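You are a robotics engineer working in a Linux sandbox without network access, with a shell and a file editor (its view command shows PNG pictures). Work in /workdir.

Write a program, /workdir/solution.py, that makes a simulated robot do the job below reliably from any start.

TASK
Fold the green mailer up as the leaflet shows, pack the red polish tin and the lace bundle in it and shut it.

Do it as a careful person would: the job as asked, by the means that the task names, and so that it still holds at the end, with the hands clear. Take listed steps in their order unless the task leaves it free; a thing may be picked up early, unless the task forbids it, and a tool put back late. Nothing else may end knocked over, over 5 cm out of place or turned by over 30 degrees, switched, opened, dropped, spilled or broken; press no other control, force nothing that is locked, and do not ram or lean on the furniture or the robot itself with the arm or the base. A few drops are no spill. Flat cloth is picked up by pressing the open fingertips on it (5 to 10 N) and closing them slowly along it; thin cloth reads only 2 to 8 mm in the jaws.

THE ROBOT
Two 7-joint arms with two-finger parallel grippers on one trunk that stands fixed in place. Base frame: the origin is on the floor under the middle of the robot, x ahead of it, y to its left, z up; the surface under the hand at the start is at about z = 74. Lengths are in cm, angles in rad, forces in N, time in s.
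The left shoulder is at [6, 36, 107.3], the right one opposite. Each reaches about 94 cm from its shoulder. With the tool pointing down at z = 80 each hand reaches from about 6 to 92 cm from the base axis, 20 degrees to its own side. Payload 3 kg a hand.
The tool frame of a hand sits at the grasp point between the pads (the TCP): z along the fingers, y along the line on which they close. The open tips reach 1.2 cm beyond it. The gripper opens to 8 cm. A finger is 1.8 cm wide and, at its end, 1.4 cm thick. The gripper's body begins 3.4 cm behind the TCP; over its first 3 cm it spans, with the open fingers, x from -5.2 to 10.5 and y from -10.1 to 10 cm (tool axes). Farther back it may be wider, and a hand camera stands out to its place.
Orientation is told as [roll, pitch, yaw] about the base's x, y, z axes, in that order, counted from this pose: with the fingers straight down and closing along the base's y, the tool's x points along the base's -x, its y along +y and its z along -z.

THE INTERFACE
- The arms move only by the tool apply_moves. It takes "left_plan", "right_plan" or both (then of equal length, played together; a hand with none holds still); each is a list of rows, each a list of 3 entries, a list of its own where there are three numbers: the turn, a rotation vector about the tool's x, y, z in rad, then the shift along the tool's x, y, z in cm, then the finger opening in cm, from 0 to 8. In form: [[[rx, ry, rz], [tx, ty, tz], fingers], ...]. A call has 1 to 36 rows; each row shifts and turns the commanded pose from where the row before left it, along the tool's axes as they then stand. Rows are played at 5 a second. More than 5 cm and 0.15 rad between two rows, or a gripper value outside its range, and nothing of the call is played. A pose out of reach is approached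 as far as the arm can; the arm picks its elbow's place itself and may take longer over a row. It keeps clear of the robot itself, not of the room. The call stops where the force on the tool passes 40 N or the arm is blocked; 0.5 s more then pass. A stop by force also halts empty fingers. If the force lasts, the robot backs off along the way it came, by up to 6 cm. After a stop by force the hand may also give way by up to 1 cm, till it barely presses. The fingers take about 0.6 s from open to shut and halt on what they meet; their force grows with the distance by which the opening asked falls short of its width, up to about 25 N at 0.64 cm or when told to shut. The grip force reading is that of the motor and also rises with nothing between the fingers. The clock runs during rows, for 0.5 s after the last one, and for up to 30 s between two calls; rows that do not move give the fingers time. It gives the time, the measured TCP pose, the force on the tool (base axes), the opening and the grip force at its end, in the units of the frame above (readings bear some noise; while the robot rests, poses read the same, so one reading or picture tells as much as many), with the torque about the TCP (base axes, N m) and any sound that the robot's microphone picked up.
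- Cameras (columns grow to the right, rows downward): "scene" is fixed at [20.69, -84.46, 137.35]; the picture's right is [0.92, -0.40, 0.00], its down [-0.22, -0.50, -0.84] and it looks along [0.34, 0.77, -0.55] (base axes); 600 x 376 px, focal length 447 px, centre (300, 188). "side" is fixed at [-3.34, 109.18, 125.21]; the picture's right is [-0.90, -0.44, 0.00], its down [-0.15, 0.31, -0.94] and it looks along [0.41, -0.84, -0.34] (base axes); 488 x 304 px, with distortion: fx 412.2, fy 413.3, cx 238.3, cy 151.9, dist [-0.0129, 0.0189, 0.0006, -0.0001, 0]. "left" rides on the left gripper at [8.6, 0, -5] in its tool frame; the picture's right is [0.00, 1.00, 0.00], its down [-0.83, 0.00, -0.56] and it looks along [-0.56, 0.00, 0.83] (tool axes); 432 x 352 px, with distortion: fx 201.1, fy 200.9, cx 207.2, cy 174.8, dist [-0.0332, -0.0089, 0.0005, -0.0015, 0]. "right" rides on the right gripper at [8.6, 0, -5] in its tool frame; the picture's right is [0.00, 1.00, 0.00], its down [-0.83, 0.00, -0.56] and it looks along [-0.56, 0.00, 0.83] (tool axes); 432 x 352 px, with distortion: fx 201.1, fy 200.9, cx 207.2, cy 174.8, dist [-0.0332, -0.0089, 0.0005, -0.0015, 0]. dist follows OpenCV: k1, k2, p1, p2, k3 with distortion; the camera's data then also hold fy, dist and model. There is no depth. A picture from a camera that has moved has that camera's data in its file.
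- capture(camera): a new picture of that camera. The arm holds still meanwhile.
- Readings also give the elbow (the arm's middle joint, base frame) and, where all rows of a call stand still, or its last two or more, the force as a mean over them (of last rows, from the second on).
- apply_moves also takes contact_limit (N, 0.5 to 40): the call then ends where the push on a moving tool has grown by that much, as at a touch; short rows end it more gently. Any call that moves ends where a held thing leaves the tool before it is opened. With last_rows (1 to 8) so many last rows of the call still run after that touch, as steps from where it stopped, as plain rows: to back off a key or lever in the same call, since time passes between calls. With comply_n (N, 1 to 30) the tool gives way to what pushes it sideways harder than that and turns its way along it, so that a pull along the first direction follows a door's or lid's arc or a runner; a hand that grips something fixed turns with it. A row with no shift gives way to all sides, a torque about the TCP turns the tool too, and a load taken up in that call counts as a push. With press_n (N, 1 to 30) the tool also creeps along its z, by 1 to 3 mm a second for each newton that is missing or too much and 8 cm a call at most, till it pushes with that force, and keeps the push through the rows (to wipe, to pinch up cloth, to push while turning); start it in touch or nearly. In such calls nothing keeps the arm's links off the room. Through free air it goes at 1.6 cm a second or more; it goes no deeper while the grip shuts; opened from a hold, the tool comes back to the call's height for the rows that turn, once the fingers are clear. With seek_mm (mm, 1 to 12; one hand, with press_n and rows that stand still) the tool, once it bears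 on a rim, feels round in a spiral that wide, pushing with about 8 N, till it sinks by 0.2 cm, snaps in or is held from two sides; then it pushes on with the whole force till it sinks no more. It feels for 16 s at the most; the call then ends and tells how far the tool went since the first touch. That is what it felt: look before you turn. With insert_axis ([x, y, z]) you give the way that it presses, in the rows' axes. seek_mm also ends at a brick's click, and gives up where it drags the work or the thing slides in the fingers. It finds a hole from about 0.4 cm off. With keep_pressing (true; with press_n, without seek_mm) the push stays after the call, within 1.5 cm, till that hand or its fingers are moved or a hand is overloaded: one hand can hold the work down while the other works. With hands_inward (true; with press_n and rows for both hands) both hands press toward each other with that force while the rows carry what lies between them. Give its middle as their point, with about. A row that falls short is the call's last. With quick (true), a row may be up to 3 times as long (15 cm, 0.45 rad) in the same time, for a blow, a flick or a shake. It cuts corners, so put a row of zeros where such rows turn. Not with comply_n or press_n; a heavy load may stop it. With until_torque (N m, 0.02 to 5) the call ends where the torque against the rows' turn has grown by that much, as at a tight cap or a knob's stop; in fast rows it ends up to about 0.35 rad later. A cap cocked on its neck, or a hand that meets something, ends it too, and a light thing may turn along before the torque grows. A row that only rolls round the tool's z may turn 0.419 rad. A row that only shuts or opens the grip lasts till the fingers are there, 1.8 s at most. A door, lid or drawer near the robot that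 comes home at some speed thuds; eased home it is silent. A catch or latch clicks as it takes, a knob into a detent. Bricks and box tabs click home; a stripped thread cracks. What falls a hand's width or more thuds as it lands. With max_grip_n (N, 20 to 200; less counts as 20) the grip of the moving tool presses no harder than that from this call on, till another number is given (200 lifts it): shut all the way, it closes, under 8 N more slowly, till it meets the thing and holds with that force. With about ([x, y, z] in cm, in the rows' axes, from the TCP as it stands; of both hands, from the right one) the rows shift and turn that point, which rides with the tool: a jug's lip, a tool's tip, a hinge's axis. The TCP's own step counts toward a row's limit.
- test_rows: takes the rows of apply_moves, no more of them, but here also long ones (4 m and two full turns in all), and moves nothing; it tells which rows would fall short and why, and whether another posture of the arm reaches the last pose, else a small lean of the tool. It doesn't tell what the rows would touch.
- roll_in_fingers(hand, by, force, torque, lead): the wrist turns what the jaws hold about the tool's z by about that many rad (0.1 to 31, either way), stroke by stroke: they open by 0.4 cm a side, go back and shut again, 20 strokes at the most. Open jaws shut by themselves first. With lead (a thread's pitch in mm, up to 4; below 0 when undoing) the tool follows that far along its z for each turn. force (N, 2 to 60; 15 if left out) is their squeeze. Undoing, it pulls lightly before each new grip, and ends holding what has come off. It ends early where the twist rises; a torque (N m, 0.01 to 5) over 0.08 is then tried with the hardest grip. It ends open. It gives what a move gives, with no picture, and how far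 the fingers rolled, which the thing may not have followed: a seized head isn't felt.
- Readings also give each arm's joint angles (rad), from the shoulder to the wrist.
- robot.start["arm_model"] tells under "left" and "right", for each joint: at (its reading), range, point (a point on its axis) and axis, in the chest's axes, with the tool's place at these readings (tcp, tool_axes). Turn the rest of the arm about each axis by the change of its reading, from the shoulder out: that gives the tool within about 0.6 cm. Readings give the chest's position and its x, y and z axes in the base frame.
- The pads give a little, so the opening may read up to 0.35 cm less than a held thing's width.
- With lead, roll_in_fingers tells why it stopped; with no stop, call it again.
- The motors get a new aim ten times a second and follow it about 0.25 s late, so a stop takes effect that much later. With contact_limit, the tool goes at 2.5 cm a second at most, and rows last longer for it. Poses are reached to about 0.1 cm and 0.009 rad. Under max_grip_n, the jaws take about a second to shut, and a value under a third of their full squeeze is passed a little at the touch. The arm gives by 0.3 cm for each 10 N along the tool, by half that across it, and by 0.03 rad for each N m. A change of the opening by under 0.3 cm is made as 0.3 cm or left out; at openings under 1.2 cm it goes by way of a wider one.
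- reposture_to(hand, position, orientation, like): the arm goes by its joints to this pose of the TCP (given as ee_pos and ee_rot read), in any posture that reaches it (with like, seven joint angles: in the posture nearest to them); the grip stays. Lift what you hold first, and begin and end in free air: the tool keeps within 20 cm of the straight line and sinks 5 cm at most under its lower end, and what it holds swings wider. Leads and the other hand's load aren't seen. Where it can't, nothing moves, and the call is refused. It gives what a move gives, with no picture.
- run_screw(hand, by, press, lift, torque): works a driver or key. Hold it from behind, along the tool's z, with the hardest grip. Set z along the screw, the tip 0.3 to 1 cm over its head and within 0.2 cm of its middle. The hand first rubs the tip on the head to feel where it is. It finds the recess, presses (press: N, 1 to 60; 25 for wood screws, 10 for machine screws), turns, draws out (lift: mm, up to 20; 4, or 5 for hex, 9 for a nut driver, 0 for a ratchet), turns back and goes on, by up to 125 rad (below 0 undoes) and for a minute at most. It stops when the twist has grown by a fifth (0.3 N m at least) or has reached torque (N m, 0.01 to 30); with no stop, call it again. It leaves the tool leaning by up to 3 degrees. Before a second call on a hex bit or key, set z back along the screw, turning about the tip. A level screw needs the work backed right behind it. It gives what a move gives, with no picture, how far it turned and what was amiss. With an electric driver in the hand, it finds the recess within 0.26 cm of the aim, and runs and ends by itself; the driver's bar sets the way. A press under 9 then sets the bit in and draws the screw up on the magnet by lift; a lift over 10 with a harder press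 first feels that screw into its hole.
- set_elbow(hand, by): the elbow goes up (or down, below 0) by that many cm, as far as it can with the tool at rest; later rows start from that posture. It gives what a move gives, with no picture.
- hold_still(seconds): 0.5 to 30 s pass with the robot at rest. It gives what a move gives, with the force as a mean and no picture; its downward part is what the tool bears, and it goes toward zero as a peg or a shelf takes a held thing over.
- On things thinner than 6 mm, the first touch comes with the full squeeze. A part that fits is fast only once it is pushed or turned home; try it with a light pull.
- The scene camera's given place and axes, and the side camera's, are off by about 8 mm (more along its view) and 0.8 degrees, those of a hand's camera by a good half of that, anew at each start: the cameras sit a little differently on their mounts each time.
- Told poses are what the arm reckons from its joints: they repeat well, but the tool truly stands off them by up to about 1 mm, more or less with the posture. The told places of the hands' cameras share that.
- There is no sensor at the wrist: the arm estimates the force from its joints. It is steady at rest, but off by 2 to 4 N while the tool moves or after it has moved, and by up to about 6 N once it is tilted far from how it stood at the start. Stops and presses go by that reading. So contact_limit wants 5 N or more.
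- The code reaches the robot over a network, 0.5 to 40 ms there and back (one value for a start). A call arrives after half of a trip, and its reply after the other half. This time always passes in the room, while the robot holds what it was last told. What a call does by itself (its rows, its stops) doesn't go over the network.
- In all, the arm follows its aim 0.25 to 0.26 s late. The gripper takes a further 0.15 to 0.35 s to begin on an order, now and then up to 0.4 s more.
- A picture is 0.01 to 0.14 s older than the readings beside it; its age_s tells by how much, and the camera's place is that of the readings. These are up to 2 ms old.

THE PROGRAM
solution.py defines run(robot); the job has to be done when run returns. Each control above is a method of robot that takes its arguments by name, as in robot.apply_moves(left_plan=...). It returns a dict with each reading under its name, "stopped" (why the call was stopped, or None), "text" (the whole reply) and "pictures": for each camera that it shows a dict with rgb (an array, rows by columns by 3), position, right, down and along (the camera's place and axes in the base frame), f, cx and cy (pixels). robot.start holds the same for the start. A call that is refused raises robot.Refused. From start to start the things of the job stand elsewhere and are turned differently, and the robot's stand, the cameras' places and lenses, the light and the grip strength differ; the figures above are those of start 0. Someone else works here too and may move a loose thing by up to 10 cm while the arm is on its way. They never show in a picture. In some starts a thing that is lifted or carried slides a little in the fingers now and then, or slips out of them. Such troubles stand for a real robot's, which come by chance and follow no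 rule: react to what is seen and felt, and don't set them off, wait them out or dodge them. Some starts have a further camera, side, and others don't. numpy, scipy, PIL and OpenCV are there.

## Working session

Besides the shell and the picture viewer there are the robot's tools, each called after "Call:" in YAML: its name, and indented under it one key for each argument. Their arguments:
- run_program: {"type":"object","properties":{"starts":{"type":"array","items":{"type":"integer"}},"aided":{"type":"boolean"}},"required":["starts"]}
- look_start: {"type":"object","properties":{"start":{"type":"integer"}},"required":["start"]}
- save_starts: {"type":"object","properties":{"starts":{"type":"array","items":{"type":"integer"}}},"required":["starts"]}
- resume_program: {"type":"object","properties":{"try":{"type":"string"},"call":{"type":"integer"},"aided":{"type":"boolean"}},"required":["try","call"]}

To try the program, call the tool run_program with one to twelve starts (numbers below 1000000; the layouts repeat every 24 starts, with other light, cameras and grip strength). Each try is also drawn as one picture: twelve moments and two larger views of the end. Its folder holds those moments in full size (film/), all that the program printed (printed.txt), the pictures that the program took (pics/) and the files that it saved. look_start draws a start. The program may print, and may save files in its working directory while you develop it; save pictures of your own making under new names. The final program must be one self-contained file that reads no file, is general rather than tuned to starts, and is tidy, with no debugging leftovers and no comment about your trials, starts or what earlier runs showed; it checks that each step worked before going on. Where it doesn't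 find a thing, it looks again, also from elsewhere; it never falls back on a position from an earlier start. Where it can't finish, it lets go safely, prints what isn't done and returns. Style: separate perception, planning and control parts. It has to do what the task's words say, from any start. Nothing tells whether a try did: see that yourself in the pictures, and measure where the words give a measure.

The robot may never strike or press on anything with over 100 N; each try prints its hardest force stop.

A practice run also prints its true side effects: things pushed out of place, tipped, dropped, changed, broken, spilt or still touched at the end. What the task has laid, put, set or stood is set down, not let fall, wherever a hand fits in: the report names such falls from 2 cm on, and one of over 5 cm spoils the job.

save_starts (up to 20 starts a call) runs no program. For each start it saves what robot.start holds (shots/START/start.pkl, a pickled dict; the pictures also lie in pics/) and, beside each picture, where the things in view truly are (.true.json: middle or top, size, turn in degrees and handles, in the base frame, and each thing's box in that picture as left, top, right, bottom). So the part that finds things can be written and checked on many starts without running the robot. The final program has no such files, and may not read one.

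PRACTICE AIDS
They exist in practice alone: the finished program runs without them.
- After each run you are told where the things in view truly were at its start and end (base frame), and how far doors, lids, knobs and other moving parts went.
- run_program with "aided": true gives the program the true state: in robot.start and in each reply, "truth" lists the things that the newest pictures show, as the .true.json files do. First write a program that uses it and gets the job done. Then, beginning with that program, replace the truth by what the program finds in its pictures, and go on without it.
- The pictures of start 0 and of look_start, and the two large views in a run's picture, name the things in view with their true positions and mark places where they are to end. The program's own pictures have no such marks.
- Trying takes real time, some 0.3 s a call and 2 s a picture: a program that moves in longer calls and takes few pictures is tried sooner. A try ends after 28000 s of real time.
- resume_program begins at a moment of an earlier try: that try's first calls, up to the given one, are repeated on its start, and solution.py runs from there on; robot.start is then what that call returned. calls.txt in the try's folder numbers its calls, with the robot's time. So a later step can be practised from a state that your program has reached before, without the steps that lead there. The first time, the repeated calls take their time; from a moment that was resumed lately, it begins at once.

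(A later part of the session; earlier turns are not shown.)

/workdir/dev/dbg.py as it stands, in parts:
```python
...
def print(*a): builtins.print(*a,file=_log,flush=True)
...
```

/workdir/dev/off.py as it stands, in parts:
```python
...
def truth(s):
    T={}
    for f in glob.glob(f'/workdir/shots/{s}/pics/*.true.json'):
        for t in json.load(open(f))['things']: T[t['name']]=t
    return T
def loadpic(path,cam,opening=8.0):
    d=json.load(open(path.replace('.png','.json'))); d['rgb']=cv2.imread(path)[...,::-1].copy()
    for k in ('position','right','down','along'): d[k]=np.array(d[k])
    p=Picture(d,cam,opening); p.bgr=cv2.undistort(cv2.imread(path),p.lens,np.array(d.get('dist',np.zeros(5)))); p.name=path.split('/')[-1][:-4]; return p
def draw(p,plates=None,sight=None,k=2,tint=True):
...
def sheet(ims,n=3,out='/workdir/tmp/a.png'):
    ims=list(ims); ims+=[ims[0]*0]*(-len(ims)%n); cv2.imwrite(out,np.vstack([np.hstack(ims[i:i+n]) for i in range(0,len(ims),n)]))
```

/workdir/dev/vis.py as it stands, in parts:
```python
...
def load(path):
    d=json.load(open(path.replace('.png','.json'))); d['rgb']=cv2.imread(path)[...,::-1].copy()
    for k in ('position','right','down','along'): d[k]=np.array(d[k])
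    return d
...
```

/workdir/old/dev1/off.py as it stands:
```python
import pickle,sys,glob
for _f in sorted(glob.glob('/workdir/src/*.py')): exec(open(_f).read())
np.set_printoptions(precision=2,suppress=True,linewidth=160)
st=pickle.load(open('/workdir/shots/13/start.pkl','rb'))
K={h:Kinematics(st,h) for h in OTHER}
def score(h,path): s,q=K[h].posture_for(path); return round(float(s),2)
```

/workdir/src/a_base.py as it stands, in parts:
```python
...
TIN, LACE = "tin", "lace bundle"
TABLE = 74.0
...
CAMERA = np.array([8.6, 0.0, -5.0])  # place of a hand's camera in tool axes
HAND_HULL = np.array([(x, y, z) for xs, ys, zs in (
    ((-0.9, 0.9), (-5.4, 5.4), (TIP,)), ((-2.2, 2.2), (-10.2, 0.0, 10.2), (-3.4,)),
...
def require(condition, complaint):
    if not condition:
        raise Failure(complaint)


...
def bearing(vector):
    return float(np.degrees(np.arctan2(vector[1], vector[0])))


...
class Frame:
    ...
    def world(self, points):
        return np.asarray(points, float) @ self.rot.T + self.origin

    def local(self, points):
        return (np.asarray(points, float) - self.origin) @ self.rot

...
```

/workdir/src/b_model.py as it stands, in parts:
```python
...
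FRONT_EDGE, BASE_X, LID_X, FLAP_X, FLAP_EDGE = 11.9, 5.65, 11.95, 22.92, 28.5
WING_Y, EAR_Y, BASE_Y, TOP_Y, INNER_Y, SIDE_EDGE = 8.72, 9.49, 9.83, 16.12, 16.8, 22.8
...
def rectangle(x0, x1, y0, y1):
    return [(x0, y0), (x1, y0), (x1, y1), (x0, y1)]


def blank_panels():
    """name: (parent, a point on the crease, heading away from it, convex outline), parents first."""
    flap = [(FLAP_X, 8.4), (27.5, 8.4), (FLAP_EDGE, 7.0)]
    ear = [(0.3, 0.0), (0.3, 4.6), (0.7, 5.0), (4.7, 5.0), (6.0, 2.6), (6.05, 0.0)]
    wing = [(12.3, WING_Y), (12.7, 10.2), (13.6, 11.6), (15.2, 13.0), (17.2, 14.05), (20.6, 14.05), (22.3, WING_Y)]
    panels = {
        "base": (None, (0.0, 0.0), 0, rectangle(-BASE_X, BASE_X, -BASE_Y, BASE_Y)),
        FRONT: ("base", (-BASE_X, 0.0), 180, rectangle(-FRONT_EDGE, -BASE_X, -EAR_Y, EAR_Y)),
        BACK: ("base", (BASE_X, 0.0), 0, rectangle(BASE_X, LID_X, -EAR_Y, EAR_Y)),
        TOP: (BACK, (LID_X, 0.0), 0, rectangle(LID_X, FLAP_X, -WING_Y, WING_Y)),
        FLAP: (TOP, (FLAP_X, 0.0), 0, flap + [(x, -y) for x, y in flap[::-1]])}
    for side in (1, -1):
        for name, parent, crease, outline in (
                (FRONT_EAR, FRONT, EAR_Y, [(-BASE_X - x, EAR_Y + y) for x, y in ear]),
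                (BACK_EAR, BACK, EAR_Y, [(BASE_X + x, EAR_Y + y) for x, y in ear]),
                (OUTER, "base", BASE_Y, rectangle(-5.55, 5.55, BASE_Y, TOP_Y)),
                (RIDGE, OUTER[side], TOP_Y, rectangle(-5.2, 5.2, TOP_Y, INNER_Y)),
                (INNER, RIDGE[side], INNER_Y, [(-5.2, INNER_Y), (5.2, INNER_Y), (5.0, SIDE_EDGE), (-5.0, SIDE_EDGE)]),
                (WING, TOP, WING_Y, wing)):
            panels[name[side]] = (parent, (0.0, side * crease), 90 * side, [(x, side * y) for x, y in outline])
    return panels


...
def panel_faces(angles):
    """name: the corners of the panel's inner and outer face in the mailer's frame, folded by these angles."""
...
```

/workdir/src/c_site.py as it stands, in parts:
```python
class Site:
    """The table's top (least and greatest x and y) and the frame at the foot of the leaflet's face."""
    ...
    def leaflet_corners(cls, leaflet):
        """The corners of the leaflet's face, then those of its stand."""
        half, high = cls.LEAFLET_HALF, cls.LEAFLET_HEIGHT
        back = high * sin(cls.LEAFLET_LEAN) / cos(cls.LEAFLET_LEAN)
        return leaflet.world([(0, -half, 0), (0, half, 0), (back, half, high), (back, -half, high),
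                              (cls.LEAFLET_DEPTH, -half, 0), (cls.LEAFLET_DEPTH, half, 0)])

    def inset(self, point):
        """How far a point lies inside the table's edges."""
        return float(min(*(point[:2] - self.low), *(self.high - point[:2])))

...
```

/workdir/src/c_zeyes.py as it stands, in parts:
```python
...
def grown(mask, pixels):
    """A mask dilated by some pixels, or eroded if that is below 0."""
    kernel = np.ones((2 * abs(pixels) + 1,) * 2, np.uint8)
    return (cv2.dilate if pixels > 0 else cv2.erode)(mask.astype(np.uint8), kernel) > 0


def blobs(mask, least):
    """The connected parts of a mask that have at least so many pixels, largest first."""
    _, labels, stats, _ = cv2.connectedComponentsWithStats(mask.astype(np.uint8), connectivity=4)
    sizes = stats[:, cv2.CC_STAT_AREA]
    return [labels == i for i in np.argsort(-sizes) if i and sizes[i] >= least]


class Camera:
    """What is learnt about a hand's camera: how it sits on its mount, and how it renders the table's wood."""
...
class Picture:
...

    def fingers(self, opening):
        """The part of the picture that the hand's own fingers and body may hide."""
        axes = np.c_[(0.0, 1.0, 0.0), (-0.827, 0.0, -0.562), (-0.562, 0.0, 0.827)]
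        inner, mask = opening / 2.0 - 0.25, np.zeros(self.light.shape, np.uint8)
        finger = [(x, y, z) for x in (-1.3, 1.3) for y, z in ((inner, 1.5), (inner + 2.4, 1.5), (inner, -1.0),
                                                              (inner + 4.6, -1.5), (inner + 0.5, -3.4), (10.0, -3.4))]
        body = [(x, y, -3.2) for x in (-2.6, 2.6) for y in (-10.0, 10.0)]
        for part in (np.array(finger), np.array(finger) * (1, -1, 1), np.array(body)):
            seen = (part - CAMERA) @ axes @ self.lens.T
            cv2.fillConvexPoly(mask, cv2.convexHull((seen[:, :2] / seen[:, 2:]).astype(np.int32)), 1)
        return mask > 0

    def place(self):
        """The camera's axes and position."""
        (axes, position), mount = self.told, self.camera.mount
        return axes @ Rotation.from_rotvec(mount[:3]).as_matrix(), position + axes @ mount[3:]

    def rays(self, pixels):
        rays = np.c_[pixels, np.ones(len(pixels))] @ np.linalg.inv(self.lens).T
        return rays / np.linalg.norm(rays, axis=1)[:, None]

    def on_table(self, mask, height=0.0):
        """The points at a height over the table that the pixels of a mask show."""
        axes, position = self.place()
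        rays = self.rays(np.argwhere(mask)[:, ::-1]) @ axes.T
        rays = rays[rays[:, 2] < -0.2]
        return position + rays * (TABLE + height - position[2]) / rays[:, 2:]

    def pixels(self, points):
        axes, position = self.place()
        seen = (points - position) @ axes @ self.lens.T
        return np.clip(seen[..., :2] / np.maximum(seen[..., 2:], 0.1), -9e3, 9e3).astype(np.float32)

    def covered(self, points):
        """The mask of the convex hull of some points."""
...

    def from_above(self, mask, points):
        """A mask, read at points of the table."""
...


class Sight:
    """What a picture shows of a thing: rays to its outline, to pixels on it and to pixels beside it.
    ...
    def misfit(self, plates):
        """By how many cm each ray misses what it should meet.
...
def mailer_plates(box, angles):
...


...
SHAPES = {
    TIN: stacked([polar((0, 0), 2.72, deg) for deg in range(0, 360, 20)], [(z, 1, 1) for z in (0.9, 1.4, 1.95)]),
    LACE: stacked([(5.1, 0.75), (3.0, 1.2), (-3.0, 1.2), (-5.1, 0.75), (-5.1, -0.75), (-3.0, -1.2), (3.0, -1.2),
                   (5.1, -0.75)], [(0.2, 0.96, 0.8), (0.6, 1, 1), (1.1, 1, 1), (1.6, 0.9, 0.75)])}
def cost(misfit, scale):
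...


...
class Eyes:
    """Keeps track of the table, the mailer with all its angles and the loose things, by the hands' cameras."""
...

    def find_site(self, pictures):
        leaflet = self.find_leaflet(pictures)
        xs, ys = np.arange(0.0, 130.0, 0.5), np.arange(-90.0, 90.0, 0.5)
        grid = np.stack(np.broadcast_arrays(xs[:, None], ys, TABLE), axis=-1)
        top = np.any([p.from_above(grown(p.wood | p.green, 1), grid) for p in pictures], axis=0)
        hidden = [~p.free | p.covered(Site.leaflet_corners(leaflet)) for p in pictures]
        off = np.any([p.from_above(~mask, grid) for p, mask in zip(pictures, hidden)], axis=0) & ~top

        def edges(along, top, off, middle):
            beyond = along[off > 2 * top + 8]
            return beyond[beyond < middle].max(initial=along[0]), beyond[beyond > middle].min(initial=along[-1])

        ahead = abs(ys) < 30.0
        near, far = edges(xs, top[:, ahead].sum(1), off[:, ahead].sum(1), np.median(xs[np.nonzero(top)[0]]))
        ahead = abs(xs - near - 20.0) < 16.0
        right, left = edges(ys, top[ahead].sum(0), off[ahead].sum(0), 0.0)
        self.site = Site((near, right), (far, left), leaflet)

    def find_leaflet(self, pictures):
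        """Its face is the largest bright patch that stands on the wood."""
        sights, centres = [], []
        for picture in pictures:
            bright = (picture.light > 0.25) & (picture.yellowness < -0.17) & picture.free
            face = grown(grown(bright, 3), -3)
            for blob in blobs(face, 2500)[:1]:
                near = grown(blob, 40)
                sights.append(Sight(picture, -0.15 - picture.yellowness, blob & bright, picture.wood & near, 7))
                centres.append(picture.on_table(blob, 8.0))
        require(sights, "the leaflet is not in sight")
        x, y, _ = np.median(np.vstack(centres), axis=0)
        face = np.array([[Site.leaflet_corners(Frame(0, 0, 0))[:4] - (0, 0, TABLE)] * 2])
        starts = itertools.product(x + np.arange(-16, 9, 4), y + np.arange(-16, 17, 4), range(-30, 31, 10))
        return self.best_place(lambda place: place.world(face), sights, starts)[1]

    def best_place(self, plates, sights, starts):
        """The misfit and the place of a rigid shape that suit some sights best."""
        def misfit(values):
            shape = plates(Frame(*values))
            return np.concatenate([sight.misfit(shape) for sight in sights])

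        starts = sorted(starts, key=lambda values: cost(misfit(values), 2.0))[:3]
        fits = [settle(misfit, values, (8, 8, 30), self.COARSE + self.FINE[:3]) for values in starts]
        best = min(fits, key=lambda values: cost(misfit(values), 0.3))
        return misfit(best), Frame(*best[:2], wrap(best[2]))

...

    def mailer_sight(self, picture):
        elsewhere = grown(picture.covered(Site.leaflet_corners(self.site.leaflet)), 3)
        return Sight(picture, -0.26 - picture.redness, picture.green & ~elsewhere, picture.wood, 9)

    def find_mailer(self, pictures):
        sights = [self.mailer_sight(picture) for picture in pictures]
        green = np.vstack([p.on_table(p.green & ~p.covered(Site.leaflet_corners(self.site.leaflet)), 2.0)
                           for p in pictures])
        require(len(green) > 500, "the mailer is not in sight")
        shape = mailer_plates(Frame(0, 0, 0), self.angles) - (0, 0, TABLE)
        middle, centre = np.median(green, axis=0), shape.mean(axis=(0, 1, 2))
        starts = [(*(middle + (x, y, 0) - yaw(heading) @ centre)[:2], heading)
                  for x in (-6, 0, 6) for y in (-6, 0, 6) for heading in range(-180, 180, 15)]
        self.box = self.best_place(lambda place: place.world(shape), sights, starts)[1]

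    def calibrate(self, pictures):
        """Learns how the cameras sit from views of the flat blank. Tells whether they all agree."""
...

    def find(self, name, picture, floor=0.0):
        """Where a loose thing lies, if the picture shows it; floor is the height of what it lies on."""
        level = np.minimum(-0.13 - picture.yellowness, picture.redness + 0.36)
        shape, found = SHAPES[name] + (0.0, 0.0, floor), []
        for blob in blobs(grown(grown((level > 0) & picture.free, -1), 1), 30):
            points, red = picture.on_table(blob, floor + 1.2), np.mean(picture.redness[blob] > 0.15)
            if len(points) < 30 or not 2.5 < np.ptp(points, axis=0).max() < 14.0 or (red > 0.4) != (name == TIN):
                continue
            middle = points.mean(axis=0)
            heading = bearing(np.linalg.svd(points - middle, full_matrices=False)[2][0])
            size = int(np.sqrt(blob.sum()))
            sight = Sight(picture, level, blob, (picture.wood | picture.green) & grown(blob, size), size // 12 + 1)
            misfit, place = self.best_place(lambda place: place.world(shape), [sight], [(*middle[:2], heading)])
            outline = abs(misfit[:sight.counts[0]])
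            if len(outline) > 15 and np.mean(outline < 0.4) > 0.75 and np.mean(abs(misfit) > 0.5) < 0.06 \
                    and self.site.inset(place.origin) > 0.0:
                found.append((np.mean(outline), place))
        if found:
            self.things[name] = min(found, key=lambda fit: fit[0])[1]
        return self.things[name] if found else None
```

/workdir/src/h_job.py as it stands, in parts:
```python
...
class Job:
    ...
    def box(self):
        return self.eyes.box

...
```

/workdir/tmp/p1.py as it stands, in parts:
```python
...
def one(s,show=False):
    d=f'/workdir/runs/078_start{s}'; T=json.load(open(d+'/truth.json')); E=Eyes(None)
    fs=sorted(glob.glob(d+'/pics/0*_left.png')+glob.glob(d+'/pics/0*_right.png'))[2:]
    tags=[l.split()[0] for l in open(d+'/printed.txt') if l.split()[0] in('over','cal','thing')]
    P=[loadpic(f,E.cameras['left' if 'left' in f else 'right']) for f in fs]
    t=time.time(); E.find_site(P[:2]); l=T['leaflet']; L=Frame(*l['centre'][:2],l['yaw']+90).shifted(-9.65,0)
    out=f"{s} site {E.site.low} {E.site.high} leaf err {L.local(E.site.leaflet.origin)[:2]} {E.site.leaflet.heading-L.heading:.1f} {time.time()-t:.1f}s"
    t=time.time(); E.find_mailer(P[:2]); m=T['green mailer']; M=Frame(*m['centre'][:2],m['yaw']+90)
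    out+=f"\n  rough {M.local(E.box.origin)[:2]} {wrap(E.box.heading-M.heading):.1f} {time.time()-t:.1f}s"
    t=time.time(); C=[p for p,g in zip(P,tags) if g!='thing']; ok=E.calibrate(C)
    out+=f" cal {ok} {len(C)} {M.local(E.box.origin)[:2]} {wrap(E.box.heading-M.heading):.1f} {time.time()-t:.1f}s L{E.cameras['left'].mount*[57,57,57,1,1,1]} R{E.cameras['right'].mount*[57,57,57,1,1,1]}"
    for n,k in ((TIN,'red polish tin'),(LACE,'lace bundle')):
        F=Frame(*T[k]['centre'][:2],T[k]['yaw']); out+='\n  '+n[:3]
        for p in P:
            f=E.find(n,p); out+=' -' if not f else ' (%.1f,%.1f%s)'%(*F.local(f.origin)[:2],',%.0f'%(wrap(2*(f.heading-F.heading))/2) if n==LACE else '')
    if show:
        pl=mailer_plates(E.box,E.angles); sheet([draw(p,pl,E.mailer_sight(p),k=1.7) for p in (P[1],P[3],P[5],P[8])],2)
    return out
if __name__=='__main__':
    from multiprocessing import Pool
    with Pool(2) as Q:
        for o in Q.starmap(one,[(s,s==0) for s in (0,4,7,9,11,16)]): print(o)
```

View /workdir/tmp/a.png

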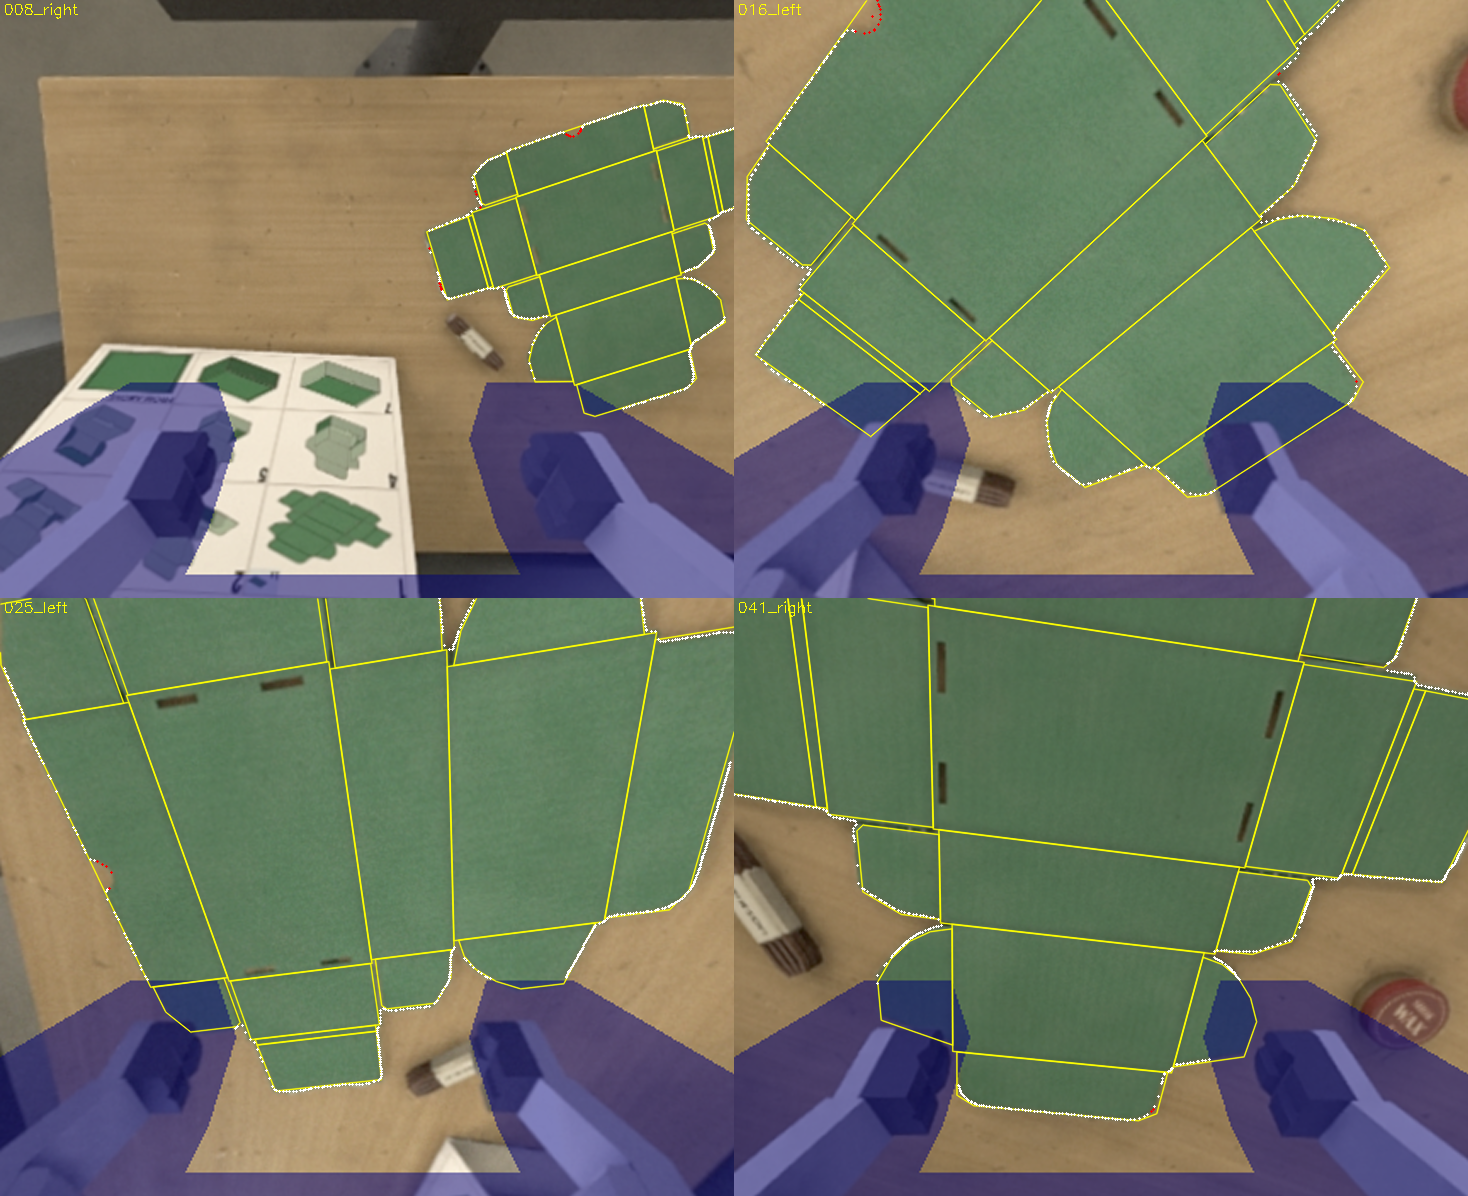

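```bash
cd /workdir; python3 - <<'E'
s=open('/workdir/src/c_zeyes.py').read()
a=s.index('    def fingers(self, opening):'); b=s.index('    def rays(self, pixels):')
s=s[:a]+'''    def fingers(self, opening):
        """The part of the picture that the hand's own fingers and body may hide."""
        axes, position = self.told
        tool = axes @ CAMERA_AXES.T
        finger = np.array([(x, opening / 2.0 + y, z) for x in (-1.1, 1.1) for y, z in (
            (-0.15, 1.3), (1.6, 1.3), (-0.15, -1.4), (3.4, -1.6))] + [(x, y, -3.4) for x in (-1.3, 1.3) for y in (3.5, 9.5)])
        body = np.array([(x, y, -3.2) for x in (-2.6, 2.6) for y in (-10.0, 10.0)])
        return np.any([self.covered(position + (part - CAMERA) @ tool.T)
                       for part in (finger, finger * (1, -1, 1), body)], axis=0)

    def place(self):
        """The camera's axes and position."""
        (axes, position), mount = self.told, self.camera.mount
        return axes @ Rotation.from_rotvec(mount[:3]).as_matrix(), position + axes @ mount[3:]

'''+s[b:]
a=s.index('    def find_site('); b=s.index('    def find_leaflet(')
s=s[:a]+'''    def find_site(self, pictures):
        """The table ends where, seen from above, the wood gives out."""
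        xs, ys = np.arange(0.0, 130.0, 0.5), np.arange(-90.0, 90.0, 0.5)
        grid = np.stack(np.broadcast_arrays(xs[:, None], ys, TABLE), axis=-1)
        top = np.any([picture.from_above(picture.wood | picture.green, grid) for picture in pictures], axis=0)

        def ends(along, share):
            run = along[blobs(share[None] > 0.35, 1)[0][0]]
            return run[0], run[-1]

        require(top.mean() > 0.1, "the table is not in sight")
        near, far = ends(xs, top[:, abs(ys - 15.0) < 25.0].mean(axis=1))
        right, left = ends(ys, top[abs(xs - near - 15.0) < 12.0].mean(axis=0))
        self.site = Site((near, right), (far, left), self.find_leaflet(pictures))

'''+s[b:]
a=s.index('    def mailer_sight('); b=s.index('        require(len(green) > 500')
s=s[:a]+'''    def off_leaflet(self, picture):
        return ~grown(picture.covered(Site.leaflet_corners(self.site.leaflet)), 3)

    def mailer_sight(self, picture):
        return Sight(picture, -0.26 - picture.redness, picture.green & self.off_leaflet(picture), picture.wood, 9)

    def find_mailer(self, pictures):
        sights = [self.mailer_sight(picture) for picture in pictures]
        green = np.vstack([picture.on_table(picture.green & self.off_leaflet(picture), 2.0) for picture in pictures])
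'''+s[b:]
s=s.replace("key=lambda values: cost(misfit(values), 2.0))[:3]","key=lambda values: cost(misfit(values), 2.0))[:8]")
s=s.replace("for x in (-6, 0, 6) for y in (-6, 0, 6) for heading in range(-180, 180, 15)]","for x in (-6, -2, 2, 6) for y in (-6, -2, 2, 6) for heading in range(-180, 180, 15)]")
a=s.index('    def find(self, name')
s=s[:a]+'''    def find(self, name, pictures, floor=0.0):
        """Where a loose thing lies, if some picture shows it; floor is the height of what it lies on."""
        fits = [fit for picture in pictures for fit in self.candidates(name, picture, floor)]
        overlap, place = max(fits, key=lambda fit: fit[0], default=(0.0, None))
        if overlap < 0.6:
            return None
        self.things[name] = place
        return place

    def candidates(self, name, picture, floor):
        """Patches that are bluer than wood and have the thing's colours: how well it covers them, and where."""
        level, shape = np.minimum(-0.13 - picture.yellowness, picture.redness + 0.36), SHAPES[name] + (0.0, 0.0, floor)
        for blob in blobs(grown(grown((level > 0) & picture.free & self.off_leaflet(picture), -1), 1), 60):
            points, red = picture.on_table(blob, floor + 1.2), np.mean(picture.redness[blob] > 0.15)
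            banded = np.ptp(np.percentile(picture.light[blob], (12, 88))) > 0.5 and picture.redness[blob].mean() > -0.14
            if len(points) > 30 and 2.5 < np.ptp(points, axis=0).max() < 16.0 and (red > 0.4 if name == TIN else red < 0.4 and banded):
                middle, size = points.mean(axis=0), int(np.sqrt(blob.sum()))
                heading = bearing(np.linalg.svd(points - middle, full_matrices=False)[2][0])
                sight = Sight(picture, level, blob, (picture.wood | picture.green) & grown(blob, size), size // 12 + 1)
                place = self.best_place(lambda place: place.world(shape), [sight], [(*middle[:2], heading)])[1]
                model = picture.covered(place.world(shape.reshape(-1, 3)))
                if self.site.inset(place.origin) > 0.0:
                    yield (model & blob).sum() / (model | blob).sum(), place

'''
open('/workdir/src/c_zeyes.py','w').write(s)
s=open('/workdir/src/a_base.py').read()
s=s.replace("HAND_HULL =","CAMERA_AXES = np.array([(0.0, -0.827, -0.562), (1.0, 0.0, 0.0), (0.0, -0.562, 0.827)])\nHAND_HULL =",1)
open('/workdir/src/a_base.py','w').write(s)
s=open('/workdir/tmp/p1.py').read()
s=s.replace("f=E.find(n,p);","f=E.find(n,[p]); ims+=[draw(p,f.world(SHAPES[n]),k=2)[250:650,230:600]] if f and p in P[-6:] else [];").replace("    for n,k in","    ims=[]\n    for n,k in").replace("    return out\n","    return out,ims\n")
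s=s.replace("for o in Q.starmap(one,[(s,s==0) for s in (0,4,7,9,11,16)]): print(o)","R=Q.starmap(one,[(s,False) for s in (0,4,7,9,11,16)]); [print(r[0]) for r in R]; sheet((R[0][1]+R[3][1]+R[4][1])[:12],4)")
open('/workdir/tmp/p1.py','w').write(s)
E
export OMP_NUM_THREADS=1; python3 tmp/p1.py
```

```text
0 site [ 26.5 -65. ] [97.5 73. ] leaf err [-0.14  0.48] -0.2 0.1s
  rough [-0.05 -0.91] 0.0 0.4s cal True 12 [-0.06  0.03] 0.3 0.7s L[ 0.1   0.82 -0.13  0.19 -0.28  0.09] R[-0.34  0.21 -0.2  -0.64 -0.21  1.31]
  tin (0.0,-0.1) - (0.0,0.0) (0.3,0.1) - - (0.1,0.0) (-0.0,0.1) (0.1,-0.1) (0.2,0.2) (0.3,0.0) (0.3,0.0) (-0.1,-0.2) (-0.0,-0.4) (0.0,-0.3) - - -
  lac - - - - - - - - - - - - - - - (0.2,-0.0,-1) (0.4,0.0,-0) (0.5,0.1,0)
4 site [ 42. -58.] [102.  79.] leaf err [-0.55  0.09] -0.2 0.1s
  rough [0.11 0.46] -0.7 0.3s cal True 10 [0.03 0.06] -0.4 0.6s L[-0.18 -0.24 -0.34 -0.19  0.11 -0.33] R[-0.15 -0.12 -0.3  -0.45 -0.3  -1.16]
  tin (6.7,-5.3) - (6.7,-5.4) - - - (6.8,-5.3) - - - (6.7,-5.2) - - - -
  lac (0.5,-0.4,-7) - (0.4,0.1,-1) - (0.6,-0.0,-1) - - - - - - - (0.0,0.0,-0) (0.1,0.1,0) (0.1,0.1,-0)
7 site [ 21.5 -72. ] [92.  63.5] leaf err [-0.8   0.06] 0.3 0.1s
  rough [-0.32 -0.39] -0.4 0.3s cal True 12 [-0.04 -0.06] -0.5 0.7s L[ 0.01  0.59  0.24 -0.14 -0.02  0.03] R[-0.4   0.31  0.4  -0.33  0.27  0.17]
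  tin (-0.2,0.0) - (-0.1,-0.5) - - - - - - - - -
  lac - - - - - (-0.1,0.4,-9) (-0.0,0.3,-0) - - (-0.2,0.0,-1) - -
9 site [ 27.  -69.5] [97.  69.5] leaf err [0.1  0.06] 0.3 0.1s
  rough [-0.05  0.17] 0.5 0.3s cal True 12 [-0.02 -0.06] 0.2 0.7s L[ 0.06 -0.24  0.78  0.06  0.11 -0.  ] R[ 0.05 -0.27 -0.04  0.24 -0.01  0.29]
  tin (-0.0,0.1) (0.4,-0.7) (0.1,-0.3) - - - - - - (0.4,-0.1) - - (-0.1,-0.0) (-0.1,-0.1) - - - -
  lac - - - - - - - - - - - - - - - (0.3,-0.1,-1) (0.1,-0.1,-0) (-0.1,-0.0,0)
11 site [ 36.5 -65. ] [101.5  74. ] leaf err [-0.78 -2.43] 0.5 0.1s
  rough [ 1.06 -0.41] 0.2 0.3s cal True 11 [ 0.12 -0.06] 0.0 0.7s L[-0.21 -0.05  0.05  0.6  -0.05  0.33] R[-0.28  0.24  0.03  0.81  0.38 -0.32]
  tin (0.3,0.2) - (0.1,-0.1) - - - - - (-0.1,-0.2) - - (0.0,0.1) (-0.0,0.2) - - - -
  lac - (0.4,0.3,-0) (0.1,0.2,6) - - - (0.3,1.0,-5) - - - - - - - (0.2,0.3,0) (0.4,0.3,-1) (0.4,0.3,-1)
16 site [ 21. -71.] [92.  68.5] leaf err [-0.13  0.87] -5.1 0.1s
  rough [-0.43 -0.89] 0.7 0.3s cal True 12 [0.04 0.13] 0.2 0.7s L[ 0.21  0.29 -0.22  0.43  0.21  0.11] R[-0.24  0.38  0.18  0.63  0.66  0.84]
  tin (-0.1,-0.1) (-0.6,-0.5) (-0.1,-0.1) - (-0.1,0.0) - - (-0.2,-0.0) - (-0.3,-0.1) - - (-0.1,0.0)
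  lac - (-0.5,-0.0,-1) (0.1,-0.0,-1) - (0.6,0.3,-1) - (0.9,0.4,-3) (0.5,0.0,-0) - (0.0,0.1,0) - - -
```

View /workdir/tmp/a.png

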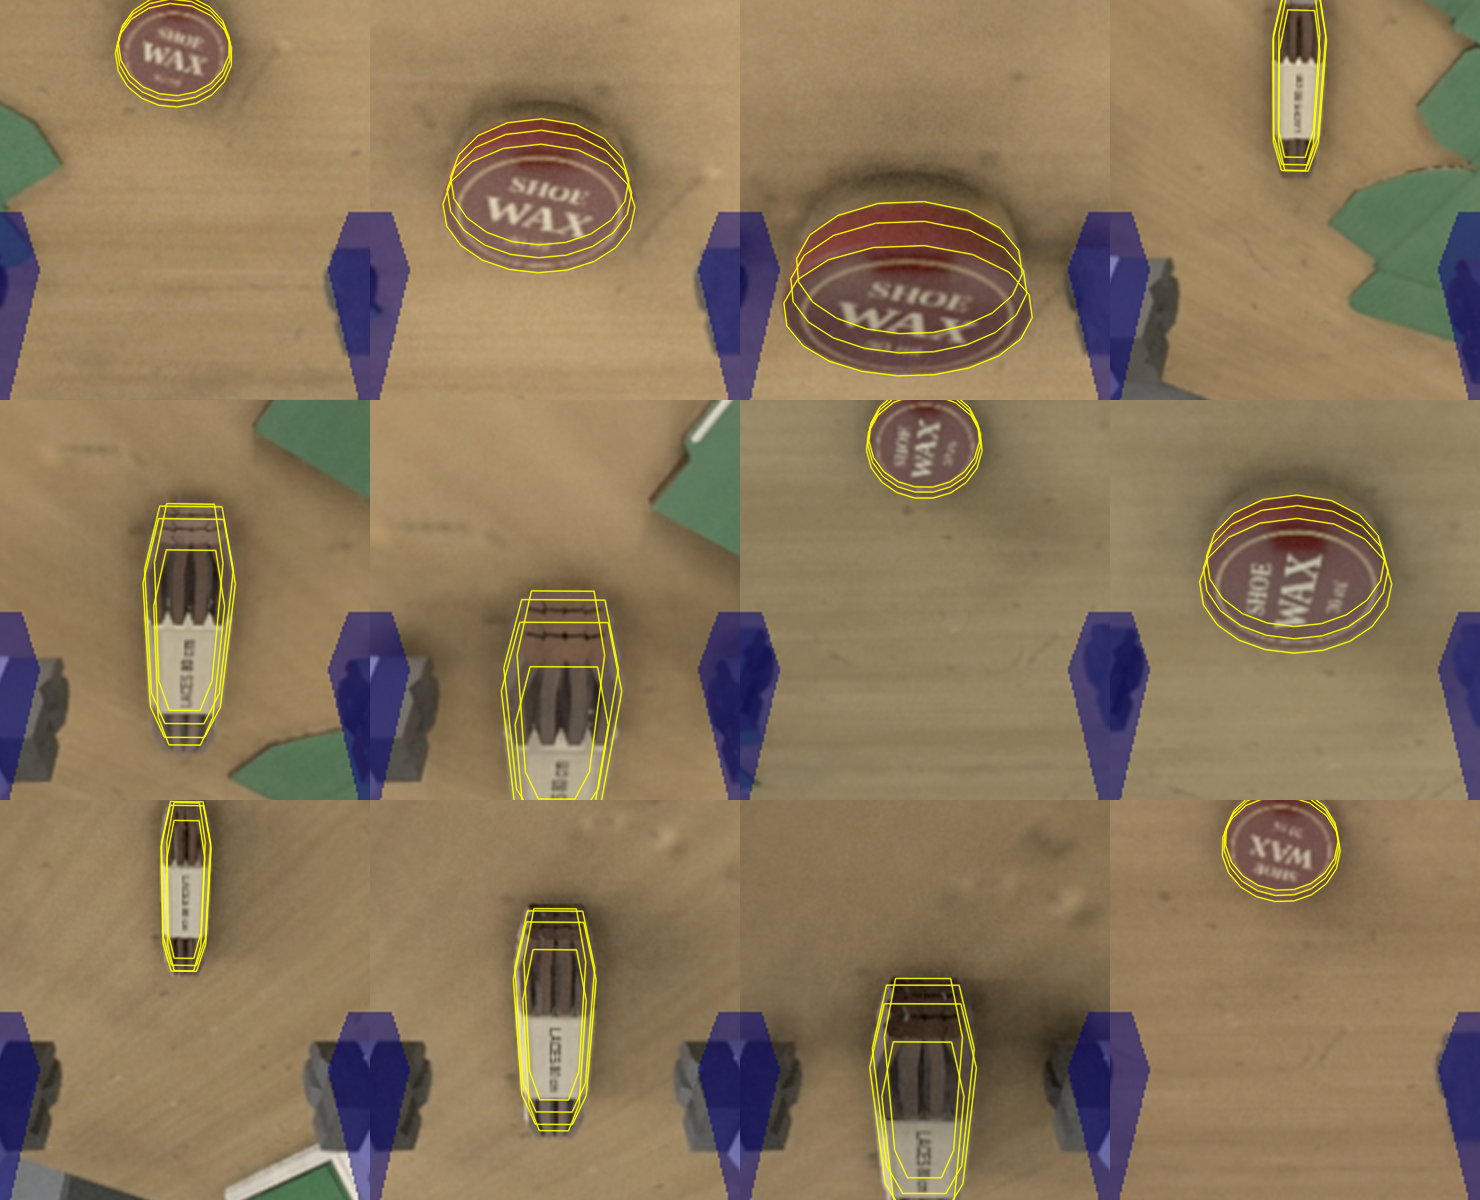

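```bash
cd /workdir; cat > tmp/p2.py <<'E'
exec(open('/workdir/dev/off.py').read())
pts=[]
for s in (0,4,7,9,11,16):
    d=f'/workdir/runs/078_start{s}'; T=json.load(open(d+'/truth.json')); E=Eyes(None)
    fs=sorted(glob.glob(d+'/pics/0*_left.png')+glob.glob(d+'/pics/0*_right.png'))[2:]
    tags=[l.split()[0] for l in open(d+'/printed.txt') if l.split()[0] in('over','cal','thing')]
    P=[loadpic(f,E.cameras['left' if 'left' in f else 'right']) for f in fs]; C=[p for p,g in zip(P,tags) if g!='thing']
    E.find_site(P[:2]); E.find_mailer(P[:2]); E.calibrate(C); o=[]
    for p in C:
        S=E.mailer_sight(p); ax,pos=p.place(); r=S.rays[:S.counts[0]]@ax.T; w=pos+r*(TABLE+.3-pos[2])/r[:,2:]; dist=np.linalg.norm(w-pos,axis=1)
        m=S.misfit(mailer_plates(E.box,E.angles))[:S.counts[0]]; o.append('%.2f/%.2f'%(np.median(m),np.median(abs(m-np.median(m)))))
        pts.append(E.box.local(w)[dist<36])
    print(s,*o)
    print('   lace',[[round(float(f[0]),2) for f in E.candidates(LACE,p,0)] for p in P[:2]])
pts=np.vstack(pts); k=34; im=np.full((25*k,43*k,3),255,np.uint8)
px=lambda x,y:(int((x+13)*k),int((24-y)*k))
for x in range(-13,30): cv2.line(im,px(x,0),px(x,24),(230,230,230) if x%5 else (180,180,180))
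for y in range(25): cv2.line(im,px(-13,y),px(30,y),(230,230,230) if y%5 else (180,180,180))
for x,y,z in pts: 
    u,v=px(x,abs(y))
    if 0<=u<im.shape[1] and 0<=v<im.shape[0]: im[v,u]=(255,0,0) if y>0 else (0,150,0)
for f in panel_faces({}).values(): cv2.polylines(im,[np.array([px(x,y) for x,y,z in f[0]])],True,(0,0,255))
cv2.imwrite('/workdir/tmp/a.png',im)
E
export OMP_NUM_THREADS=1; python3 tmp/p2.py
```

```text
0 -0.04/0.09 0.01/0.09 -0.01/0.08 0.01/0.09 0.03/0.11 0.03/0.06 0.03/0.10 0.00/0.09 0.04/0.08 0.00/0.10 0.00/0.05 0.02/0.08
   lace [[0.47], [0.54]]
4 -0.04/0.08 0.03/0.06 -0.02/0.09 0.04/0.09 0.01/0.08 -0.01/0.06 0.01/0.08 -0.01/0.09 0.02/0.06 0.02/0.07
   lace [[0.85], []]
7 0.03/0.08 0.01/0.09 -0.01/0.10 0.06/0.07 -0.03/0.08 0.01/0.06 -0.01/0.09 -0.01/0.09 0.03/0.10 -0.03/0.10 0.02/0.07 -0.00/0.08
   lace [[0.48], [0.56]]
9 -0.00/0.07 0.03/0.09 -0.01/0.06 0.01/0.09 0.00/0.11 0.05/0.07 0.01/0.09 -0.00/0.11 -0.01/0.05 -0.05/0.09 0.07/0.08 0.05/0.09
   lace [[], [0.49]]
11 0.00/0.08 0.05/0.08 -0.02/0.08 -0.01/0.07 0.02/0.09 0.04/0.09 0.02/0.08 -0.00/0.08 0.03/0.09 0.05/0.07 -0.00/0.07
   lace [[], [0.75]]
16 -0.02/0.08 0.02/0.09 0.02/0.09 0.05/0.07 -0.01/0.10 -0.02/0.08 0.01/0.09 -0.00/0.08 0.05/0.11 0.00/0.11 0.01/0.05 0.01/0.10
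   lace [[], [0.67]]
```

View /workdir/tmp/a.png

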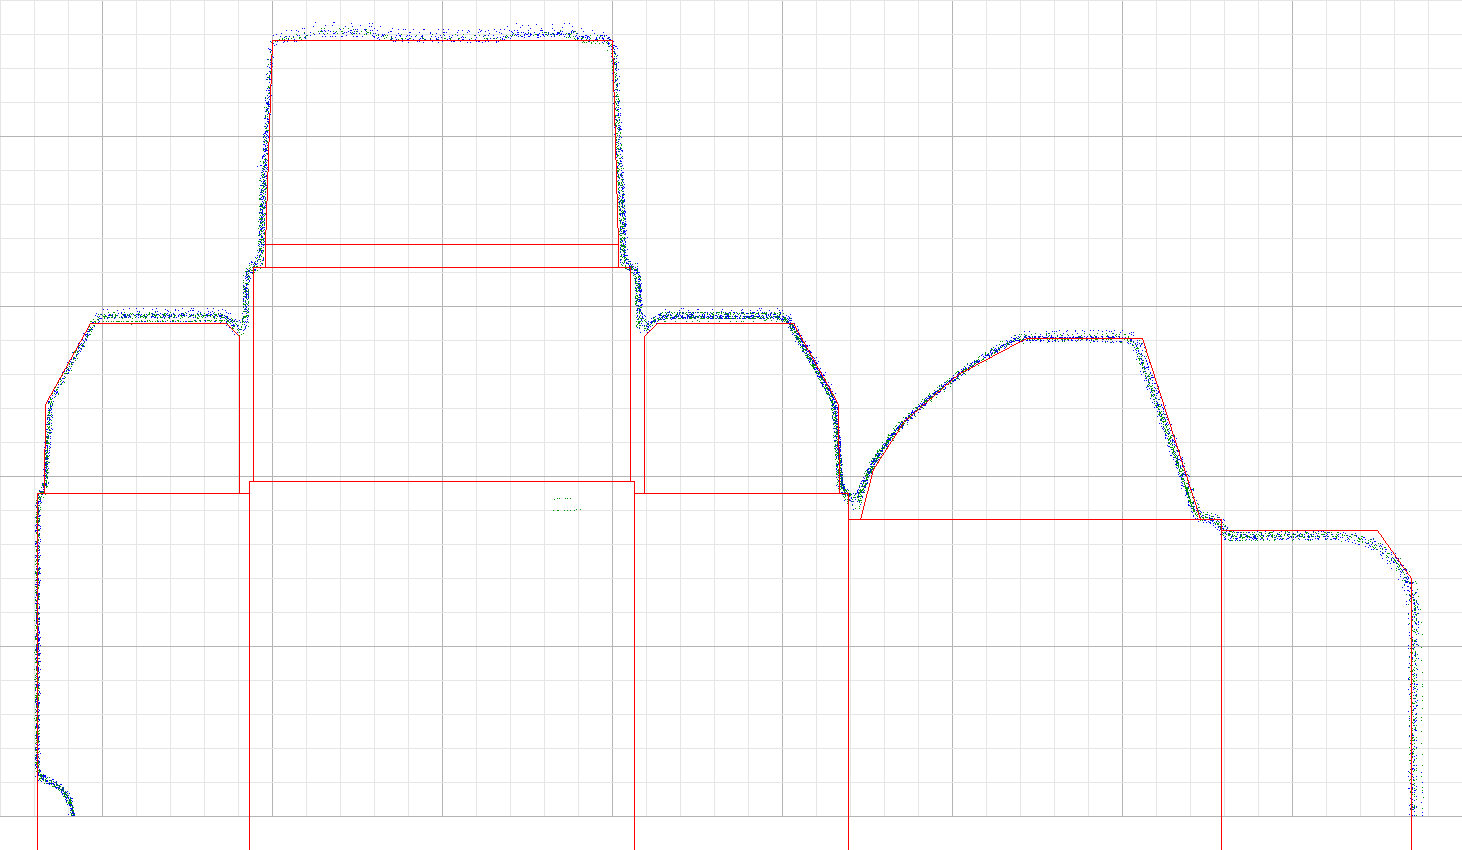

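```bash
cd /workdir; python3 - <<'E'
s=open('/workdir/src/b_model.py').read()
a=s.index('    flap = [(FLAP_X'); b=s.index('    panels = {')
s=s[:a]+'''    flap = [(FLAP_X, 8.25), (26.6, 8.25), (27.8, 7.8), (FLAP_EDGE + 0.05, 6.6)]
    ear = [(0.3, 0.0), (0.3, 4.8), (0.7, 5.2), (4.5, 5.2), (5.85, 2.7), (6.05, 0.0)]
    wing = [(12.1, WING_Y), (12.65, 10.3), (13.7, 11.6), (15.2, 12.9), (17.0, 14.05), (20.35, 14.05), (22.2, WING_Y)]
    inner = [(-5.35, INNER_Y), (5.35, INNER_Y), (5.02, SIDE_EDGE + 0.15), (-5.02, SIDE_EDGE + 0.15)]
'''+s[b:]
s=s.replace("rectangle(-5.55, 5.55, BASE_Y","rectangle(-5.7, 5.7, BASE_Y").replace("rectangle(-5.2, 5.2, TOP_Y","rectangle(-5.35, 5.35, TOP_Y").replace("[(-5.2, INNER_Y), (5.2, INNER_Y), (5.0, SIDE_EDGE), (-5.0, SIDE_EDGE)]","inner")
open('/workdir/src/b_model.py','w').write(s)
E
export OMP_NUM_THREADS=1; python3 tmp/p2.py | grep -v lace; cp tmp/a.png tmp/b.png; cat > tmp/m.py <<'E'
exec(open('/workdir/dev/off.py').read())
cols=[]
for s in (0,7,9,11,16):
    d=f'/workdir/runs/078_start{s}'; T=json.load(open(d+'/truth.json')); E=Eyes(None)
    f=sorted(glob.glob(d+'/pics/0*_right.png'))[1]; p=loadpic(f,Camera()); u,v=p.pixels(np.array(T['lace bundle']['centre'])).astype(int); v=max(v,25)
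    cm=lambda a,r: cv2.applyColorMap(np.clip(128+128*a/r,0,255).astype(np.uint8),cv2.COLORMAP_JET)
    cols.append(np.vstack([cv2.resize(a[v-25:v+25,u-25:u+25],(200,200),interpolation=0) for a in (p.bgr,cm(p.redness,.3),cm(p.yellowness,.3),cm(p.light,1.2))]))
cv2.imwrite('tmp/a.png',np.hstack(cols))
E
python3 tmp/m.py
```

```text
0 -0.05/0.05 -0.00/0.03 -0.03/0.03 0.02/0.03 0.00/0.07 0.04/0.04 -0.00/0.04 -0.01/0.05 -0.00/0.04 -0.02/0.09 0.04/0.03 0.00/0.03
4 -0.04/0.03 0.02/0.04 -0.03/0.04 0.06/0.02 -0.01/0.03 -0.00/0.02 -0.01/0.03 -0.02/0.04 0.03/0.02 0.00/0.02
7 -0.01/0.04 -0.02/0.04 -0.02/0.03 0.02/0.03 -0.02/0.05 0.01/0.02 -0.01/0.04 -0.04/0.05 0.04/0.03 -0.07/0.10 0.03/0.03 -0.03/0.03
9 -0.03/0.04 -0.01/0.04 -0.05/0.04 0.03/0.04 -0.02/0.10 0.03/0.03 -0.01/0.07 -0.03/0.08 -0.01/0.02 -0.05/0.05 0.04/0.03 -0.00/0.05
11 -0.02/0.04 0.03/0.04 -0.02/0.04 0.03/0.02 -0.02/0.03 0.01/0.03 -0.01/0.03 0.01/0.03 -0.01/0.04 0.02/0.03 -0.00/0.04
16 -0.02/0.03 -0.02/0.03 -0.02/0.09 0.04/0.03 -0.01/0.06 0.01/0.05 -0.02/0.04 -0.03/0.04 0.05/0.05 -0.03/0.08 0.02/0.03 -0.01/0.03
```

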